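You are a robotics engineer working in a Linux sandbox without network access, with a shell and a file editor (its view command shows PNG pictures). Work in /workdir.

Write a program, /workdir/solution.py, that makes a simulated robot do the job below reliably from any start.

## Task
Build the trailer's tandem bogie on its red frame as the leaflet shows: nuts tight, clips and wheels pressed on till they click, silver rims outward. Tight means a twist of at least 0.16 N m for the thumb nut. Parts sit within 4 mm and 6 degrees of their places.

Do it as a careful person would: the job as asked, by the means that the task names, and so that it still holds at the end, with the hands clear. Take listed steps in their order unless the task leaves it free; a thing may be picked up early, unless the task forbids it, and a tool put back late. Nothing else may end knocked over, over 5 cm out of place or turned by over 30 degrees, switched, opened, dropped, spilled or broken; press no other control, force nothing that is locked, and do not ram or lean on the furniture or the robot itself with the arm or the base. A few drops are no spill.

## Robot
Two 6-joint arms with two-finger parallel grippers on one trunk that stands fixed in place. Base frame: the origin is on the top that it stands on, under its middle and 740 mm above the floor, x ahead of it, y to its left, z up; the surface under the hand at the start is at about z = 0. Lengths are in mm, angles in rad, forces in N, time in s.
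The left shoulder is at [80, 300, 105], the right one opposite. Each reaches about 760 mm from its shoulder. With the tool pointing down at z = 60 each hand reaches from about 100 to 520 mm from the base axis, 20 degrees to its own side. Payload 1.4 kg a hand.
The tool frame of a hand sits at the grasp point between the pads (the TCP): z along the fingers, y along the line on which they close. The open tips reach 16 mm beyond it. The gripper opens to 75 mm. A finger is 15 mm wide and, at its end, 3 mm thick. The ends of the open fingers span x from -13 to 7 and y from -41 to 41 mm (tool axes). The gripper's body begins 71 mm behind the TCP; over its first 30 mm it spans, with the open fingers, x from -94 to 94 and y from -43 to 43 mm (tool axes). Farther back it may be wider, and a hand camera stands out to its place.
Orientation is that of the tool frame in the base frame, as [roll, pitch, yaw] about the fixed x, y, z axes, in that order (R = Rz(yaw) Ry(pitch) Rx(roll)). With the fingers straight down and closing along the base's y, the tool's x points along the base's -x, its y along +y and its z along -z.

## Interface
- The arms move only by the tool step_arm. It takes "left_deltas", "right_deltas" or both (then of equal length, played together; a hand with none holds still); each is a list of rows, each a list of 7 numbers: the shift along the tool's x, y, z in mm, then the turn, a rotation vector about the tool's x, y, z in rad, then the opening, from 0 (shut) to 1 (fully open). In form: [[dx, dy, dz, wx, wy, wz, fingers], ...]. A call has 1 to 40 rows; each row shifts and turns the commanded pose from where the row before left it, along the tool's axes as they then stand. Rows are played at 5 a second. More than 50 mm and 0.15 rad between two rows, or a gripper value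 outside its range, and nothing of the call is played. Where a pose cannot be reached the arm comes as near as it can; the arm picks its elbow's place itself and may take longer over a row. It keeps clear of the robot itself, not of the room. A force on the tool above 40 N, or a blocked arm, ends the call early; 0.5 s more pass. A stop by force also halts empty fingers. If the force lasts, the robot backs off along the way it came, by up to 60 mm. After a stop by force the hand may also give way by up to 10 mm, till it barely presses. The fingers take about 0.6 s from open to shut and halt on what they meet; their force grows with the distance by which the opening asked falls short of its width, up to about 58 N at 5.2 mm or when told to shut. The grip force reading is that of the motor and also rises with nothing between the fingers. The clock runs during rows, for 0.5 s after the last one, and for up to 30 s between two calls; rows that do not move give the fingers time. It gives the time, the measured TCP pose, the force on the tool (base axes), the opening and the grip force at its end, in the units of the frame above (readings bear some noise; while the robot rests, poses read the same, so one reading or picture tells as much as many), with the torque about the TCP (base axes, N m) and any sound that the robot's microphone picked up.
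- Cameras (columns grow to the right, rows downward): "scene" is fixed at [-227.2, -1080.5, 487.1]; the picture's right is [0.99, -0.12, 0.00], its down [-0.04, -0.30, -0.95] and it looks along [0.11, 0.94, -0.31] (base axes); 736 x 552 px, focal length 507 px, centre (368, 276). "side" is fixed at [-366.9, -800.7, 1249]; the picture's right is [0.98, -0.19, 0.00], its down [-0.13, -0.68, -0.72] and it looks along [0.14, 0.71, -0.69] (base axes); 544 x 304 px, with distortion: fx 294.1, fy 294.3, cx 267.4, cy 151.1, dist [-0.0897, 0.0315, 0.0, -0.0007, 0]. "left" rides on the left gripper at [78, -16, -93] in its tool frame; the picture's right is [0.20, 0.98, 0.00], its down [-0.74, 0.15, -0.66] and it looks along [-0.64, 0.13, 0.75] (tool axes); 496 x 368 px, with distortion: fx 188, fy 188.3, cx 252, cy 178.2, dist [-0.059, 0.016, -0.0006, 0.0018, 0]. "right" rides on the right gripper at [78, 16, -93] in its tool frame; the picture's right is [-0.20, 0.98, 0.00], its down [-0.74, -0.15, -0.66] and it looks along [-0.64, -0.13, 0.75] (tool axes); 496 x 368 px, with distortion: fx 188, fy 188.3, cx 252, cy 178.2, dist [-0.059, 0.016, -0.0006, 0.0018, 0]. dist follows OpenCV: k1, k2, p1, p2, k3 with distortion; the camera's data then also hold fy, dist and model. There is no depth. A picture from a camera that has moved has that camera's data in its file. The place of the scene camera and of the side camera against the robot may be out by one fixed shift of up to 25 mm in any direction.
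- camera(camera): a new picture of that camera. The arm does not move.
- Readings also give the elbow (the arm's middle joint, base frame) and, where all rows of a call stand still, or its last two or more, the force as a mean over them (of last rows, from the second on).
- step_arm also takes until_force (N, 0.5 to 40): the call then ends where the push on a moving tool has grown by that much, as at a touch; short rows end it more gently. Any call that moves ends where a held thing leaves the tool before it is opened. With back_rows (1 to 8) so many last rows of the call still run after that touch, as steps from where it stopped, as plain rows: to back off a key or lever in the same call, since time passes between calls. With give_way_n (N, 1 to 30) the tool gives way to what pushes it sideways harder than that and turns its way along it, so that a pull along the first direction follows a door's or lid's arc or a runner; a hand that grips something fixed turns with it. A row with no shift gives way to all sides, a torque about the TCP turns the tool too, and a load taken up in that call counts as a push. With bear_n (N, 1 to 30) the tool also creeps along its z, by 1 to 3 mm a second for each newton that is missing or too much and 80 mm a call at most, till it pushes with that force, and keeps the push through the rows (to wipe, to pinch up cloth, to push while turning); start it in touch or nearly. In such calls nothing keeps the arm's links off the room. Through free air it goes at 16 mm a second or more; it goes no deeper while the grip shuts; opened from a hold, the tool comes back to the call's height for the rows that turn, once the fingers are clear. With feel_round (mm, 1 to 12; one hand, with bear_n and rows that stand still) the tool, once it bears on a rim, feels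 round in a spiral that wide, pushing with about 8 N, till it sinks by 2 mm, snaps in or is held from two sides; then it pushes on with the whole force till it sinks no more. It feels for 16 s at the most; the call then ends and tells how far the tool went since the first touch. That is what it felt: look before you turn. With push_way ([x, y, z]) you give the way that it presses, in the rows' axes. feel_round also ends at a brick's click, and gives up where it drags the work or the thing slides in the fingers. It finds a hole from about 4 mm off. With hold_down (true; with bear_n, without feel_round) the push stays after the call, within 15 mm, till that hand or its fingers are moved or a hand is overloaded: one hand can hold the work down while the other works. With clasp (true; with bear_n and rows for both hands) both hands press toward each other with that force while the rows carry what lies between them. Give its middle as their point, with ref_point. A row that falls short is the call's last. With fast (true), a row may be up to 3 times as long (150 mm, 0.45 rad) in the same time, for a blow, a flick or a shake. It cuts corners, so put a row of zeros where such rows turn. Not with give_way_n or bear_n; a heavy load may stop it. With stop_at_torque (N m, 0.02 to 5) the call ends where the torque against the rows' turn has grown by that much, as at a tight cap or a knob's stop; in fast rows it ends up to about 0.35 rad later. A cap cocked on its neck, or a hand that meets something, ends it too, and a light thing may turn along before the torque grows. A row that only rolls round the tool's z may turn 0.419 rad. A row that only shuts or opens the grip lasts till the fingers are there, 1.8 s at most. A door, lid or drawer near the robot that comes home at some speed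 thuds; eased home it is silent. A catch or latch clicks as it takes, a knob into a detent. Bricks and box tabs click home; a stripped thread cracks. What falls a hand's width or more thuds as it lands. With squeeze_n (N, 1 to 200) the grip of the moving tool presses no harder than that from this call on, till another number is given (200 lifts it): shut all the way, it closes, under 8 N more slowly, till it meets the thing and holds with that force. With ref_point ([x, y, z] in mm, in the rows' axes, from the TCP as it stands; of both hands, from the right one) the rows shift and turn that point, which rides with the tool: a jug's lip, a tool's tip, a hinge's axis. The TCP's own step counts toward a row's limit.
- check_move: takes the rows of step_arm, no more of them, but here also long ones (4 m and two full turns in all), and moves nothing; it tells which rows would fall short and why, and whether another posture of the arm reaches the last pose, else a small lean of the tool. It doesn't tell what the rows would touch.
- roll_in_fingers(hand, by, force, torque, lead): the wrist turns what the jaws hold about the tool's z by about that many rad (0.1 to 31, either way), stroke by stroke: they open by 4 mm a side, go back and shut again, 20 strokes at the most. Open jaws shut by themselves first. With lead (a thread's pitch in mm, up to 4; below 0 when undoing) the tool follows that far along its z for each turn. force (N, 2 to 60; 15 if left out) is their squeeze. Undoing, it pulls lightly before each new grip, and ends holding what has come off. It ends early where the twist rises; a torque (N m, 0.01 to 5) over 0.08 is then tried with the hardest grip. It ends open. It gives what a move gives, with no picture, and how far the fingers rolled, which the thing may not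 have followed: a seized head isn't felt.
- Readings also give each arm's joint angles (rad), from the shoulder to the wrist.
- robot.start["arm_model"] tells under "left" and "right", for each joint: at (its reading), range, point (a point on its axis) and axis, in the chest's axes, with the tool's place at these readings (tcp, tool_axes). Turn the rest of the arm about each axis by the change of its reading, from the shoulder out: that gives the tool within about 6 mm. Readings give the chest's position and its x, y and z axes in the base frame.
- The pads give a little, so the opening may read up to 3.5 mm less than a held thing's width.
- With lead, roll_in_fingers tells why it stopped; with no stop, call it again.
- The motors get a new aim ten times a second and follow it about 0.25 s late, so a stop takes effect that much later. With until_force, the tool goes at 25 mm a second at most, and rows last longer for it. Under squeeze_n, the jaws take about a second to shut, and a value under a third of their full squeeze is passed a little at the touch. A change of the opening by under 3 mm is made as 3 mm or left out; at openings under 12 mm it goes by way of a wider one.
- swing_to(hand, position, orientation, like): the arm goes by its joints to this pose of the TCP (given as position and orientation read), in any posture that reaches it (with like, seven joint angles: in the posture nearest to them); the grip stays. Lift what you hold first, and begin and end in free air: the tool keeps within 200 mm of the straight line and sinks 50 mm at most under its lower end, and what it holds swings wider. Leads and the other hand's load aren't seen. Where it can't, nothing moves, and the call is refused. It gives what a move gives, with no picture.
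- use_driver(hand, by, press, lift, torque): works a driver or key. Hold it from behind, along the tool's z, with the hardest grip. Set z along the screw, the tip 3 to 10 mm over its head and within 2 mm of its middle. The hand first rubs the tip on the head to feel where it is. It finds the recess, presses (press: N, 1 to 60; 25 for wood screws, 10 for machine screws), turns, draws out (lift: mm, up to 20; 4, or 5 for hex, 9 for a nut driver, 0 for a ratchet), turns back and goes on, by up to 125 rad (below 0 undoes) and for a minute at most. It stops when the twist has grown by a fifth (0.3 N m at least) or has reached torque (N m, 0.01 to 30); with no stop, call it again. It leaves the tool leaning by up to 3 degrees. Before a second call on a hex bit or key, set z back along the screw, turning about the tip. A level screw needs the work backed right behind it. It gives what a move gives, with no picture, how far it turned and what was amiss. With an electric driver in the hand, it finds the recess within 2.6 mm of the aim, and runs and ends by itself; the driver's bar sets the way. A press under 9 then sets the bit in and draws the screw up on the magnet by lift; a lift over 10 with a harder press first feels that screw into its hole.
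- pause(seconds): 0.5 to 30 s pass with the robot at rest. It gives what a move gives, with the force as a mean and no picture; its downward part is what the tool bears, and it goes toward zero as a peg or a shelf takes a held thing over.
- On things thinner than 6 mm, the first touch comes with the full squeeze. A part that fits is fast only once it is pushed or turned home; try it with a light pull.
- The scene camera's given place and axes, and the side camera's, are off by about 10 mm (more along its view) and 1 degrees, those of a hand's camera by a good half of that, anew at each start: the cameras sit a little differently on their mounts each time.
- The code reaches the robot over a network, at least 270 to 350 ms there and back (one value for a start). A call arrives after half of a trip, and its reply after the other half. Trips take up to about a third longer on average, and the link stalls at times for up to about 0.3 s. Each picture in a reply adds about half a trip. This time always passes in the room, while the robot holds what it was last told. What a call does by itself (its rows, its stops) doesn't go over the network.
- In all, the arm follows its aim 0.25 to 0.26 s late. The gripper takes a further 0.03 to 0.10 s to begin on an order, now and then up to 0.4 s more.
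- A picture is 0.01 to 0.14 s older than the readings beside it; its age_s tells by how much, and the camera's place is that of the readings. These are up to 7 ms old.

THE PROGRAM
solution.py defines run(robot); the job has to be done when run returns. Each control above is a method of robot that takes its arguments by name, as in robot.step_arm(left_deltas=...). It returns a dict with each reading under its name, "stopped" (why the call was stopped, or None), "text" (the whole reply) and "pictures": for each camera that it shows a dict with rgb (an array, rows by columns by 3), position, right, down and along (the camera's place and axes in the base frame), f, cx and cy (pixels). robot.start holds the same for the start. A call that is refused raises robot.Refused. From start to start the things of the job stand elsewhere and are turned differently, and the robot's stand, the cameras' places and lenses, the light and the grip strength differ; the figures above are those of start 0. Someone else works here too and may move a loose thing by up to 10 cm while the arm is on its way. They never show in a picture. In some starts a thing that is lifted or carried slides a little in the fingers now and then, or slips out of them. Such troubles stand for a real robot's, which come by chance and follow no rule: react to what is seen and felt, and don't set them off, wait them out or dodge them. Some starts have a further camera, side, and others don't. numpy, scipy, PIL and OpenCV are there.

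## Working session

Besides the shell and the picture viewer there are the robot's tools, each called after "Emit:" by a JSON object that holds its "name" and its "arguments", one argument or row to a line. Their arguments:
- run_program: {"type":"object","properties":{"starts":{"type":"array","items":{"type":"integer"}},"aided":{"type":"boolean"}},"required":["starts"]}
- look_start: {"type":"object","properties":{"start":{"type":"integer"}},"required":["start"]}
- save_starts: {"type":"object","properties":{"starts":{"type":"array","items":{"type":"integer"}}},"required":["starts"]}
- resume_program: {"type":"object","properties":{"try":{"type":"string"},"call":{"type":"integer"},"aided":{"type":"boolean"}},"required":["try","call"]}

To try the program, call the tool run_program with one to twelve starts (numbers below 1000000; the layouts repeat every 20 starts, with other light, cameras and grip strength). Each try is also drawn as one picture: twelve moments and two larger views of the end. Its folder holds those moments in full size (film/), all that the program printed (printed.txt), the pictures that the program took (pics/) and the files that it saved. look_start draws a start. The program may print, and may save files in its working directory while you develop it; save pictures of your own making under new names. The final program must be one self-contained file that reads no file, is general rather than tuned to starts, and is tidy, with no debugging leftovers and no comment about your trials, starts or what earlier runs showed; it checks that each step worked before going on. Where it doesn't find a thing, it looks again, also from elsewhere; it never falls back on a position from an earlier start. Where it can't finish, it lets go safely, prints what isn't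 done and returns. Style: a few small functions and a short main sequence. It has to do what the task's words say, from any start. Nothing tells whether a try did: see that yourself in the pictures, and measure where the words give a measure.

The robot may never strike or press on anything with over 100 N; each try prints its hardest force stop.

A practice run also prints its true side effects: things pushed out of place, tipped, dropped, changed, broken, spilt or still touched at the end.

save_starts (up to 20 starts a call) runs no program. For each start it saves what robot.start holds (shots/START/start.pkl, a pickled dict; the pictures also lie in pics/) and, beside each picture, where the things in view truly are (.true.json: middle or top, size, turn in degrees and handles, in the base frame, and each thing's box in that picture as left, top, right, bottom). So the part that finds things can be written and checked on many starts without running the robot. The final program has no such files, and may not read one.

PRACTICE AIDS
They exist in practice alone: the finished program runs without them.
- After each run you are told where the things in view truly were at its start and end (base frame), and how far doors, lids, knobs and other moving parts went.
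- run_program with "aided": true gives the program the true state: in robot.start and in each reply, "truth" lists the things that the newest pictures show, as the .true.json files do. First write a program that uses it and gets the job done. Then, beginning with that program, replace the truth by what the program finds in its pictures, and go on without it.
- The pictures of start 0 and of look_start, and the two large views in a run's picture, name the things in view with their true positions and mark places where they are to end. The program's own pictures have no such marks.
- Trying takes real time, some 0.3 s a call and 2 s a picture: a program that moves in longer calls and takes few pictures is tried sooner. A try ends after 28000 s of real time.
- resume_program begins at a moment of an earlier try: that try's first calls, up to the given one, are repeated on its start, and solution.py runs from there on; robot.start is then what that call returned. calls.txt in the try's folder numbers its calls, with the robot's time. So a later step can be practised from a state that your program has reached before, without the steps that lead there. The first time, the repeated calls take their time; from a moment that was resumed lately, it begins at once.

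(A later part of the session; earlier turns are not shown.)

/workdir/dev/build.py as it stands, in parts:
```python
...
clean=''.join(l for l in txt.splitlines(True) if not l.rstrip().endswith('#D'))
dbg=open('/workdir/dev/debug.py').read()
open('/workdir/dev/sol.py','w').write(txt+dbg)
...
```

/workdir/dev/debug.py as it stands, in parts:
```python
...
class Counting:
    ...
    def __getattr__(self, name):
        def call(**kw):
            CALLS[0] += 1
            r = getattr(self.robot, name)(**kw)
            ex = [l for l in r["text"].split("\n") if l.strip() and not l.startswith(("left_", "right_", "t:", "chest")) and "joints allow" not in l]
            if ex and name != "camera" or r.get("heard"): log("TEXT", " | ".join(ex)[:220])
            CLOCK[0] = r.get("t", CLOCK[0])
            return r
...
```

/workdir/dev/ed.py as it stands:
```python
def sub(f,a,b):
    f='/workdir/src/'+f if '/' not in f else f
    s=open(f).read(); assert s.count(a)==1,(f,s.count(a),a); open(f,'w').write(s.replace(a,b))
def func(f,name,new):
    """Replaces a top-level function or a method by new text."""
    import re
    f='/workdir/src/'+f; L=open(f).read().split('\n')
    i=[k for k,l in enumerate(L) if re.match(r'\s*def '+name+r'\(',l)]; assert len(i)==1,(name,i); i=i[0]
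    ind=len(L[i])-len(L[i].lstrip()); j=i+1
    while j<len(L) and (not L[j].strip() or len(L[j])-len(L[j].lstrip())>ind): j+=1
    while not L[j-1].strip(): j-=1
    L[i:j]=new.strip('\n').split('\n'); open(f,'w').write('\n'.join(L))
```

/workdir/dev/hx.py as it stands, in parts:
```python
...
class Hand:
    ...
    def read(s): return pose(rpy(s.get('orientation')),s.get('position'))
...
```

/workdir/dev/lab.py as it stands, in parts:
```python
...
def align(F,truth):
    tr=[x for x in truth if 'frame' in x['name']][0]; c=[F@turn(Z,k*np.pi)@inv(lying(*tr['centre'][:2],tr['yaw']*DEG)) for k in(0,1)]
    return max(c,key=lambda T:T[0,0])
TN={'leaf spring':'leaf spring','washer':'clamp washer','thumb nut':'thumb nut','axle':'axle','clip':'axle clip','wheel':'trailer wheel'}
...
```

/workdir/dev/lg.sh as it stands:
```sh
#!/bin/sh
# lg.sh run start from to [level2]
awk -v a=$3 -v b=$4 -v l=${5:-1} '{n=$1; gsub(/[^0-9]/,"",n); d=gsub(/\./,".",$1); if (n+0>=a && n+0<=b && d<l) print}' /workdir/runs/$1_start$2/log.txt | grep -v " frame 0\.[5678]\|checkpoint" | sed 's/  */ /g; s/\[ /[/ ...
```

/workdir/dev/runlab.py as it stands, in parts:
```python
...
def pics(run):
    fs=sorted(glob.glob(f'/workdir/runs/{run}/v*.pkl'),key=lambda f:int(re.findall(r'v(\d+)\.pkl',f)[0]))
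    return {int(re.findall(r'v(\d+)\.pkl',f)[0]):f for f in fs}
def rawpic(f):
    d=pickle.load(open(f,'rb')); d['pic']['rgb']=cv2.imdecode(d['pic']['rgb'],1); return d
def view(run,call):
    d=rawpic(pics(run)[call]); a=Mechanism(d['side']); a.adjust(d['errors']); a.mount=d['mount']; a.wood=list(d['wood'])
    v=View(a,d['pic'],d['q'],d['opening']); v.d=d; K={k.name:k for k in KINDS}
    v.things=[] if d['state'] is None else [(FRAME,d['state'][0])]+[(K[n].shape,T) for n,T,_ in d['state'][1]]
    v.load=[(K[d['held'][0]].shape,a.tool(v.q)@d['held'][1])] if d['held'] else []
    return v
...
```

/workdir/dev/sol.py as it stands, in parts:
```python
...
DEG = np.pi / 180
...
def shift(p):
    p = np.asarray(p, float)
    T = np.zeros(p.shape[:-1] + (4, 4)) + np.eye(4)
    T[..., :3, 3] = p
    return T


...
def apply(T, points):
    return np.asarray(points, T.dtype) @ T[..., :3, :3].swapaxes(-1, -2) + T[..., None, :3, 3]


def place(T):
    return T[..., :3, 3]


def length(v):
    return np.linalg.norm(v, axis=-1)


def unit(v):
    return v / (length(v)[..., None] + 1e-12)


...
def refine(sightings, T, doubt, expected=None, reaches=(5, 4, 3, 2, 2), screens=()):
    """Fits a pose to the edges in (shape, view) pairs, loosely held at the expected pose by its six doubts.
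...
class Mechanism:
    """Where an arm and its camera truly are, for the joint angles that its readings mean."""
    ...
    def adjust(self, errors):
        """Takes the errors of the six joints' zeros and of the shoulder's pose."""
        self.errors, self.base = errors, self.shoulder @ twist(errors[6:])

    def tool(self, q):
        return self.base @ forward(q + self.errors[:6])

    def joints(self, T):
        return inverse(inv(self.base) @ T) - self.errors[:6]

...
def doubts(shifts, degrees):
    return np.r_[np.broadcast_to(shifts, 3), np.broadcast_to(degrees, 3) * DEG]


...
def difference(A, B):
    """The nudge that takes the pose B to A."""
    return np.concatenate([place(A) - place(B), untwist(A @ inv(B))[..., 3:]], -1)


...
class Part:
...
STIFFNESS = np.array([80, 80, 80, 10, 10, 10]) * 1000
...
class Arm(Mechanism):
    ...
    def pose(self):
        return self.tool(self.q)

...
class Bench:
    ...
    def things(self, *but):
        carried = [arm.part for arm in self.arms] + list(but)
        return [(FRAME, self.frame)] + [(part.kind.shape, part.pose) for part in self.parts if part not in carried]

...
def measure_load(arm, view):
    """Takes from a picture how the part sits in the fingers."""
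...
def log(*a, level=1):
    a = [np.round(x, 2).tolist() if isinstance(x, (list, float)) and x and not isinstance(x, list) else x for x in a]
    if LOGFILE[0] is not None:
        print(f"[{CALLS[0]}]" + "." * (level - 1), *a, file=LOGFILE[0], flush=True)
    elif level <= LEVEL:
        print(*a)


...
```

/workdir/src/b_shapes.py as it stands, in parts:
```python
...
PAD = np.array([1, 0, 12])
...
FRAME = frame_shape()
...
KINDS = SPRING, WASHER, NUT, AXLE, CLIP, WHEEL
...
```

```bash
cd /workdir/dev && python - <<'E'
from ed import *
sub('/workdir/dev/debug.py','("left_", "right_", "t:", "chest")','("left_", "right_", "t:", "chest", "head pan", "stops so far")')
sub('/workdir/dev/lg.sh','checkpoint"','checkpoint\\|TEXT head pan, tilt: [^|]*$\\|TEXT stops so far[^|]*$\\|TEXT head pan, tilt: [^|]*| stops so far[^|]*$"')
from runlab import *
def case(run,call,p,yaw,z,F,tag):
    P=pics(run); c=max(k for k in P if k<=call); d=rawpic(P[c]); a=Mechanism(d['side']); a.adjust(d['errors'])
    z=unit(np.array(z)); x=np.array([np.cos(yaw*DEG),np.sin(yaw*DEG),0]); x[2]=-(x@z)/z[2]; x=unit(x); T=shift(p); T[:3,:3]=np.c_[x,np.cross(z,x),z]
    q=a.joints(T); rates=place((a.tool(q+np.eye(6)*1e-4)-a.tool(q))@shift(PAD))*1e4; dq=rates@(-F*Z)/STIFFNESS; e=difference(a.tool(q+dq),T)
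    print(tag,d['side'],F,'q',(q/DEG).round(),'dq',(dq/DEG).round(),'mm',length(e[:3]).round(),'deg',(length(e[3:])/DEG).round())
case('032_start0',1244,(346.7,-32.7,60),92,(.01,-.39,-.92),33,'reset')
case('032_start0',1609,(346.8,-27.8,55),92,(.02,-.67,-.75),30,'reset')
case('033_start13',905,(352,-46.5,72),92,(.01,-.37,-.93),33,'reset')
case('032_start0',652,(242.7,-29,66),-88,(-.01,.02,-1),39,'none')
case('032_start0',994,(243.6,-39.8,58),92,(0,-.11,-.99),39,'none')
case('032_start0',1551,(242,-33.2,58),92,(.02,-.69,-.73),30,'none')
case('032_start0',922,(348.8,-37.9,58),-88,(0,.14,-.99),33,'none')
case('033_start4',595,(238.7,-129.4,65),116,(-.05,.08,-1),39,'none')
case('033_start13',852,(351.4,-51.3,70),-88,(0,.11,-.99),39,'blocked next')
case('032_start0',893,(348.1,-38,62),-88,(0,.14,-.99),33,'blocked next')
E
cd ..; dev/lg.sh 033 4 990 1040 1 | grep -v "choose\|inspect"; dev/lg.sh 033 1 1030 1175 1 | grep -v "choose\|inspect"
```

```text
reset left 33 q [-49.  30.  82.  50.  13.  38.] dq [-0. 10.  7.  8. -3.  0.] mm 129.0 deg 25.0
reset left 30 q [-43.  19. 104.  24.  27.  37.] dq [-0.  9.  7. 17. -9.  0.] mm 165.0 deg 34.0
reset left 33 q [-47.  34.  73.  59.  11.  39.] dq [-0. 10.  7.  8. -3.  0.] mm 130.0 deg 25.0
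none right 39 q [ 59.  21.  92.  66.  -3. -37.] dq [ 0.  9.  6. -8. -5. -0.] mm 76.0 deg 8.0
none left 39 q [-65.  30.  80.  63.   1.  24.] dq [-0. 10.  7. -4.  2.  0.] mm 97.0 deg 14.0
none left 30 q [-56.   3. 124.  13.  21.  25.] dq [-0.  8.  8. 21. -7.  0.] mm 173.0 deg 37.0
none right 33 q [ 44.  29.  82.  64.  -8. -52.] dq [ 0.  9.  6. -1. -3.  0.] mm 87.0 deg 14.0
none right 39 q [ 30.  -6. 125.  58.  -6.  97.] dq [ 0.  6.  7.  0. 14.  0.] mm 84.0 deg 19.0
blocked next right 39 q [ 46.  28.  82.  62.  -6. -49.] dq [ 0. 10.  7. -2. -4.  0.] mm 98.0 deg 15.0
blocked next right 33 q [ 44.  29.  81.  64.  -8. -52.] dq [ 0.  9.  6. -1. -3.  0.] mm 87.0 deg 14.0
[993] led in wheel 1 3 26.0 [8.9 -20.5 -2.1] [0.9, -3.8, -5.0] (262.1,-235.5,89.8 yaw -155 z [0.32, 0.15, -0.93])
[998] load 0.52 0.38 [-0.1 -0.1 0.2] [-0.2 -0.1 0. ] 25.6
[1010] led in wheel 1 4 26.7 [9.3 -21. -0.7] [0.1, -2.1, 0.3] (262.1,-235.5,89.9 yaw -155 z [0.32, 0.15, -0.94])
[1020] load 0.49 0.38 [-0.2 -0.1 0.3] [-0.2 -0.2 0. ] 25.6
[1032] led in wheel 1 5 26.0 [7.8 -21. -2.2] [0.3, -3.2, -4.5] (261.4,-236.1,90.0 yaw -155 z [0.32, 0.15, -0.94])
[1035] TROUBLE the wheel doesn't go on
[1037] drop inf 17.7 (150.0,50.0,43.0 yaw -20 z [-0.34, -0.94, 0.0]) 0
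[1039] load 0.61 0.47 [0.4 -0.1 -0. ] [-0.3 -0.1 0.1] 25.6
[1033] load 0.43 0.37 [0.1 -0.1 -0. ] [-0. 0. 0.3] 25.8
[1050] led in wheel 1 3 24.1 [0.2 -24.1 -1. ] [-1.2, -5.2, -1.7] (319.4,-139.2,91.9 yaw -179 z [0.17, 0.0, -0.98])
[1054] load 0.45 0.43 [-0.3 -0.1 0.2] [-0.2 0.1 0.3] 25.8
[1070] led in wheel 1 4 25.3 [-1.5 -25.3 0.6] [-1.9, -3.4, -4.3] (319.1,-139.2,92.2 yaw -178 z [0.17, -0.0, -0.98])
[1074] load 0.44 0.41 [0.1 -0. -0. ] [-0.1 0.1 0.2] 25.8
[1085] led in wheel 1 5 24.8 [-0.7 -24.8 -2.2] [-2.0, -2.7, -4.4] (319.0,-139.0,92.6 yaw -178 z [0.18, -0.01, -0.98])
[1088] TROUBLE the wheel doesn't go on
[1090] drop inf 13.4 (180.0,40.0,43.0 yaw 60 z [0.87, -0.5, 0.0]) 0
[1090] route 39 25.0
[1092] load 0.46 0.4 [-0. 0. -0.5] [0.2 -0.5 0.1] 25.8
[1109] shine -0.06 -0.27 0.26 (317.0,-313.5,48.8 yaw -22 z [-0.38, -0.93, -0.0])
[1112] hover wheel 0.63 [-0.2 0.6 0.3] [0.5 -0.2 0.7] (306.2,-309.1,83.9 yaw 158 z [0.32, -0.13, -0.94])
[1119] gripped -1.4 25.5 [0.2 0. -0.6]
[1128] load 0.65 0.43 [0.1 0.1 -0.9] [-0.7 -0.2 0. ] 25.5
[1154] led in wheel 0 0 -1.1 [-0.6 1.1 -1.3] [-3.2, -3.6, -1.9] (423.8,-138.0,92.0 yaw -179 z [0.34, -0.02, -0.94])
[1156] pinch right 28.2 -25 17.0 (446.1,-122.8,73.4 yaw -179 z [0.42, -0.01, -0.91])
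[1172] TEXT heard: snap | stops so far: 1, the hardest at 40 N
[1173] pinched 25 55.2 ['snap', '']
```

```bash
cd /workdir/dev && cat > loaderr.py <<'E'
from runlab import *
K={k.name:k for k in KINDS}
def loads(run,name):
    log_=open(f'/workdir/runs/{run}/log.txt').read()
    for c,f in pics(run).items():
        if f'[{c}] load' in log_ and f'[{c}] frame' in log_:
            d=pickle.load(open(f,'rb'))
            if d['held'] and d['held'][0]==name and d['truth']: yield c
def case(run,c):
    v=view(run,c); d=v.d; arm=v.arm; kind=K[d['held'][0]]; arm.part=Part(kind,None); arm.held=d['held'][1]; arm.opening=d['opening']; arm.pose=arm.tool(v.q)
    return v,arm,kind
def error(v,arm,kind,F):
    d=v.d; fr=[x for x in d['truth'] if 'frame' in x['name']]; tr=[x for x in d['truth'] if x['name']==TN[kind.name]]
    if not fr or not tr: return None
    M=align(F,d['truth']); C=apply(M,[x['centre'] for x in tr]); T=arm.pose@arm.held; e=place(T)-C[length(C-place(T)).argmin()]
    return e@arm.pose[:3,:3],e
if __name__=='__main__':
  sol.LEVEL=0
  for run in sys.argv[2:]:
    for c in loads(run,sys.argv[1]):
        v,arm,kind=case(run,c); F0=v.d['state'][0]; measure_load(arm,v)
        F,share,_=refine([(FRAME,v)],F0,doubts((3,3,1.2),(.3,.3,1.5)),F0,(7,5,3,2,2),[(kind.shape,arm.pose@arm.held)]+v.things[1:])
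        e=error(v,arm,kind,F); print(run,c,arm.side,'tool',e and e[0].round(1),'world',e and e[1].round(1),'held',place(arm.held).round(1),round(share,2))
E
OMP_NUM_THREADS=1 python loaderr.py wheel 033_start1 033_start3 033_start4; grep -h "led in wheel" ../runs/033_start[134]/log.txt | cut -c1-32 | tr '\n' ';'
```

```text
033_start1 965 right tool [-2.2 -2.3  4.2] world [ 2.9 -2.2 -3.8] held [-3.5 -0.1 35.6] 0.72
033_start1 985 right tool [-3.5 -1.8  4. ] world [ 4.1 -1.7 -3.4] held [-4.  -0.2 35.4] 0.72
033_start1 1012 right tool [-3.7 -2.6  4.7] world [ 4.5 -2.5 -4.1] held [-4.4 -0.3 35.8] 0.7
033_start1 1033 right tool [-3.2 -2.1  3.8] world [ 3.8 -2.1 -3.2] held [-4.3 -0.5 35.8] 0.7
033_start1 1054 right tool [-3.8 -1.8  4.6] world [ 4.6 -1.6 -3.8] held [-4.6 -0.6 36. ] 0.7
033_start1 1074 right tool [-3.7 -2.5  4.4] world [ 4.5 -2.4 -3.6] held [-4.5 -0.6 36. ] 0.71
033_start1 1128 right tool [-0.1 -1.4  1.4] world [ 0.6 -1.4 -1.3] held [ 1.2  0.1 35.4] 0.63
033_start1 1207 left tool [-0.1  1.  -2.9] world [-1.   1.   2.8] held [ 1.9 -0.2 37. ] 0.66
033_start1 1232 left tool [-0.   0.1 -1.9] world [-0.7  0.1  1.8] held [ 1.6 -0.2 36.8] 0.7
033_start1 1249 left tool [-0.2 -0.5 -1.1] world [-0.2 -0.5  1.1] held [ 1.6 -0.2 37. ] 0.75
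033_start1 1276 left tool [-0.1 -0.3 -0.9] world [-0.2 -0.3  0.9] held [ 1.6 -0.2 36.7] 0.74
033_start1 1300 left tool [ 0.3  0.2 -0.8] world [-0.6  0.2  0.6] held [ 1.5 -0.2 36.8] 0.74
033_start1 1362 left tool [-1.6 -0.1  1.1] world [ 1.9 -0.1 -0.4] held [ 2.3 -0.2 37.3] 0.67
033_start1 1434 right tool [-2.1 -1.7  3.6] world [ 3.7 -1.7 -2.1] held [12.1  0.2 34.3] 0.39
033_start1 1461 right tool [-0.5 -0.7  0.7] world [ 0.8 -0.7 -0.4] held [12.7  0.2 33.7] 0.6
033_start1 1485 right tool [-0.5 -0.6  0.5] world [ 0.7 -0.6 -0.2] held [12.7  0.1 33.6] 0.62
033_start3 830 right tool [-2.3 -1.1 -0.3] world [ 2.1 -1.1  1.1] held [10.2  0.2 35.6] 0.69
033_start3 849 right tool [-3.  -0.6 -0.8] world [ 2.5 -0.6  1.8] held [10.4  0.4 34.9] 0.72
033_start3 871 right tool [-2.6 -1.  -2.4] world [ 1.6 -1.1  3.1] held [10.5  0.5 34. ] 0.74
033_start3 891 right tool [-2.3 -0.6 -2.8] world [ 1.2 -0.7  3.5] held [10.7  0.6 33. ] 0.71
033_start3 909 right tool [-2.7 -0.4 -3.2] world [ 1.4 -0.4  4. ] held [10.9  0.6 32.6] 0.71
033_start3 932 right tool [-2.5 -0.9 -4.1] world [ 0.9 -0.9  4.8] held [10.8  0.5 32.2] 0.71
033_start3 984 right tool [-1.7 -0.3  1.5] world [ 1.7 -0.3 -1.5] held [-6.5  0.2 34.7] 0.76
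033_start3 1041 left tool [-0.5 -0.5  1.1] world [ 0.9 -0.5 -0.9] held [ 1.1 -0.1 36.9] 0.76
033_start3 1107 left tool [-0.1  1.5  2.1] world [ 0.8  1.6 -2. ] held [ 1.  -0.1 36.7] 0.73
033_start4 816 right tool [-5.6  0.8  4.1] world [ 5.2  3.5 -3. ] held [-9.4 -0.2 37.1] 0.7
033_start4 884 right tool [-1.8 -0.8  2. ] world [ 2.   0.1 -2.1] held [-7.8  0.2 34.4] 0.42
033_start4 905 right tool [-2.1  0.5  0.3] world [ 1.7  1.4 -0.3] held [-7.8  0.3 34. ] 0.62
033_start4 926 right tool [-7.  -2.2 -3.8] world [5.6 0.2 6.1] held [-8.   0.2 33.7] 0.33
033_start4 942 right tool [-7.4 -1.4  2.1] world [7.5 2.  0.9] held [-8.3  0.1 33.7] 0.48
033_start4 962 right tool [-7.8  0.2  2.6] world [7.4 3.7 0.4] held [-8.3  0.1 33.5] 0.58
033_start4 981 right tool [-7.4 -0.2  2.3] world [7.1 3.1 0.5] held [-8.1  0.1 33.2] 0.59
033_start4 998 right tool [-7.7 -1.   1.6] world [7.5 2.4 1.2] held [-8.2 -0.  33.4] 0.55
033_start4 1020 right tool [-8.3 -0.8  2. ] world [8.  2.9 1. ] held [-8.3 -0.2 33.7] 0.57
033_start4 1076 right tool [-7.3  0.2  3.4] world [ 6.9  3.6 -2.1] held [11.  -0.2 32.6] 0.54
033_start4 1096 right tool [-7.7  0.2  3.4] world [ 7.3  3.8 -1.9] held [10.6 -0.3 33. ] 0.55
033_start4 1115 right tool [-7.7 -0.7  2.9] world [ 7.6  2.9 -1.4] held [10.3 -0.4 33.3] 0.55
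033_start4 1139 right tool [-7.6 -0.7  2.2] world [ 7.3  2.8 -0.9] held [10.3 -0.5 33.6] 0.56
033_start4 1164 right tool [-7.7 -0.8  3.1] world [ 7.7  2.8 -2. ] held [10.1 -0.6 33.6] 0.57
033_start4 1186 right tool [-7.6 -1.   2.1] world [ 7.5  2.4 -1. ] held [10.2 -0.6 33.6] 0.57
033_start4 1247 right tool [-9.4 -0.4  4. ] world [ 9.1  4.  -2.3] held [12.7 -0.2 33.1] 0.53
033_start4 1268 right tool [-8.6 -1.   4.1] world [ 8.7  3.1 -2.4] held [12.5 -0.3 33.4] 0.54
033_start4 1286 right tool [-9.  -0.4  4.2] world [ 8.8  3.8 -2.7] held [12.4 -0.4 33.6] 0.55
033_start4 1306 right tool [-9.5 -0.6  4.5] world [ 9.4  3.9 -2.9] held [12.1 -0.4 33.9] 0.54
033_start4 1327 right tool [-8.2 -0.9  4.5] world [ 8.3  3.  -3.3] held [11.8 -0.5 34.1] 0.54
033_start4 1343 right tool [-9.4 -1.   4.6] world [ 9.4  3.3 -3.2] held [11.4 -0.5 34.6] 0.54
033_start4 1403 right tool [-6.4 -0.9  5.7] world [ 7.9  2.9 -1.7] held [15.1 -0.4 33.9] 0.53
033_start4 1423 right tool [-7.1 -1.8  6.3] world [ 9.1  2.5 -1.8] held [15.  -0.5 33.8] 0.62
033_start4 1446 right tool [-6.4 -1.3  7.2] world [ 8.8  2.9 -2.9] held [15.4 -0.5 33.7] 0.62
033_start4 1472 right tool [-6.3 -1.8  6.8] world [ 8.8  2.4 -2.4] held [15.5 -0.5 33.5] 0.61
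033_start4 1495 right tool [-7.4 -2.1  7.8] world [10.3  2.8 -2.6] held [15.7 -0.5 33.3] 0.62
033_start4 1518 right tool [-6.2 -2.   8. ] world [ 9.4  2.4 -3.3] held [15.9 -0.4 33.1] 0.62
033_start4 1576 right tool [-6.2 -0.6  5.4] world [ 7.4  3.1 -1.6] held [13.2  0.1 33.2] 0.56
033_start4 1597 right tool [-5.7 -0.5  5.2] world [ 7.   2.8 -1.6] held [13.6  0.2 32.7] 0.56
033_start4 1616 right tool [-6.3 -0.2  5. ] world [ 7.3  3.3 -1.1] held [13.6  0.2 32.9] 0.54
033_start4 1632 right tool [-5.8 -0.5  6.1] world [ 7.6  3.  -2.3] held [13.7  0.1 32.8] 0.56
033_start4 1649 right tool [-5.8 -0.9  5.6] world [ 7.5  2.6 -1.7] held [13.7  0.1 32.9] 0.55
033_start4 1674 right tool [-6.2 -1.3  6.4] world [ 8.4  2.5 -2.1] held [13.4  0.1 33.4] 0.55
[980] led in wheel 1 0 25.1 [ -1;[1002] led in wheel 1 1 25.0 [ -;[1028] led in wheel 1 2 25.2 [ -;[1050] led in wheel 1 3 24.1 [  ;[1070] led in wheel 1 4 25.3 [ -;[1085] led in wheel 1 5 24.8 [ -;[1154] led in wheel 0 0 -1.1 [-0;[1222] led in wheel 3 0 22.1 [-0;[1243] led in wheel 3 1 20.3 [-1;[1267] led in wheel 3 2 19.4 [-1;[1290] led in wheel 3 3 21.5 [-1;[1320] led in wheel 3 4 0.5 [ 0.;[1378] led in wheel 2 0 0.5 [ 0.;[1452] led in wheel 1 0 24.2 [ -;[1480] led in wheel 1 1 20.3 [ -;[1506] led in wheel 1 2 -0.7 [ 0;[845] led in wheel 1 0 19.4 [  0;[866] led in wheel 1 1 18.8 [  0;[886] led in wheel 1 2 19.7 [  0;[904] led in wheel 1 3 20.6 [  0;[925] led in wheel 1 4 22.5 [  0;[948] led in wheel 1 5 22.5 [  0;[998] led in wheel 1 0 -0.3 [-0.;[1061] led in wheel 3 0 -0.2 [ 0;[1129] led in wheel 2 0 0.6 [ 1.;[833] led in wheel 0 0 -2.4 [-1.;[895] led in wheel 1 0 34.5 [ 15;[937] led in wheel 1 0 28.6 [ 10;[954] led in wheel 1 1 27.1 [ 10;[975] led in wheel 1 2 26.4 [ 10;[993] led in wheel 1 3 26.0 [  8;[1010] led in wheel 1 4 26.7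 [  ;[1032] led in wheel 1 5 26.0 [  ;[1092] led in wheel 2 0 24.8 [-1;[1110] led in wheel 2 1 24.7 [-1;[1132] led in wheel 2 2 23.8 [-9;[1159] led in wheel 2 3 22.4 [-9;[1179] led in wheel 2 4 24.1 [-9;[1202] led in wheel 2 5 24.2 [-9;[1261] led in wheel 3 0 22.9 [-1;[1282] led in wheel 3 1 22.7 [-1;[1299] led in wheel 3 2 22.1 [-1;[1322] led in wheel 3 3 22.3 [-9;[1339] led in wheel 3 4 22.5 [-9;[1356] led in wheel 3 5 22.2 [-1;[1419] led in wheel 2 0 24.1 [-9;[1438] led in wheel 2 1 23.0 [-9;[1462] led in wheel 2 2 22.6 [-9;[1489] led in wheel 2 3 21.8 [-9;[1513] led in wheel 2 4 21.6 [-9;[1534] led in wheel 2 5 21.6 [-7;[1593] led in wheel 3 0 21.2 [-1;[1606] led in wheel 3 1 22.0 [-1;[1628] led in wheel 3 2 22.1 [-9;[1645] led in wheel 3 3 22.9 [-1;[1665] led in wheel 3 4 21.2 [-1;[1687] led in wheel 3 5 23.0 [-1;
```

```bash
cd /workdir; ls; ls dev src; wc -l src/*
```

```text
dev
pics
runs
shots
solution.py
src
start0
dev:
V24.pkl
X0.pkl
__pycache__
base.py
build.py
cal0.pkl
cal11.pkl
cal14.pkl
cal15.pkl
cal18.pkl
cal2.pkl
cal5.pkl
cal6.pkl
cal8.pkl
calfit.py
cam.py
config.json
crop.py
debug.py
det.py
e1.py
ed.py
fin.pkl
fits.pkl
fr0.pkl
geo.py
hx.py
kin.py
lab.py
lay.png
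layouts.py
lg.sh
loaderr.py
mk.py
o0.txt
o1.txt
parts0.pkl
parts11.pkl
parts14.pkl
parts15.pkl
parts18.pkl
parts2.pkl
parts5.pkl
parts6.pkl
parts8.pkl
plan.py
runlab.py
self.pkl
show.py
sol.py
t.py
t2.py
v.png
v2.png
vis.py
xarm.py
xlib.py

src:
a_geometry.py
b_shapes.py
c_vision.py
d_calibration.py
e_finding.py
f_heights.py
g_motion.py
h_bench.py
i_planning.py
j_steps.py
  118 src/a_geometry.py
  194 src/b_shapes.py
  206 src/c_vision.py
  118 src/d_calibration.py
  150 src/e_finding.py
   77 src/f_heights.py
  165 src/g_motion.py
   93 src/h_bench.py
  209 src/i_planning.py
  360 src/j_steps.py
 1690 total
```

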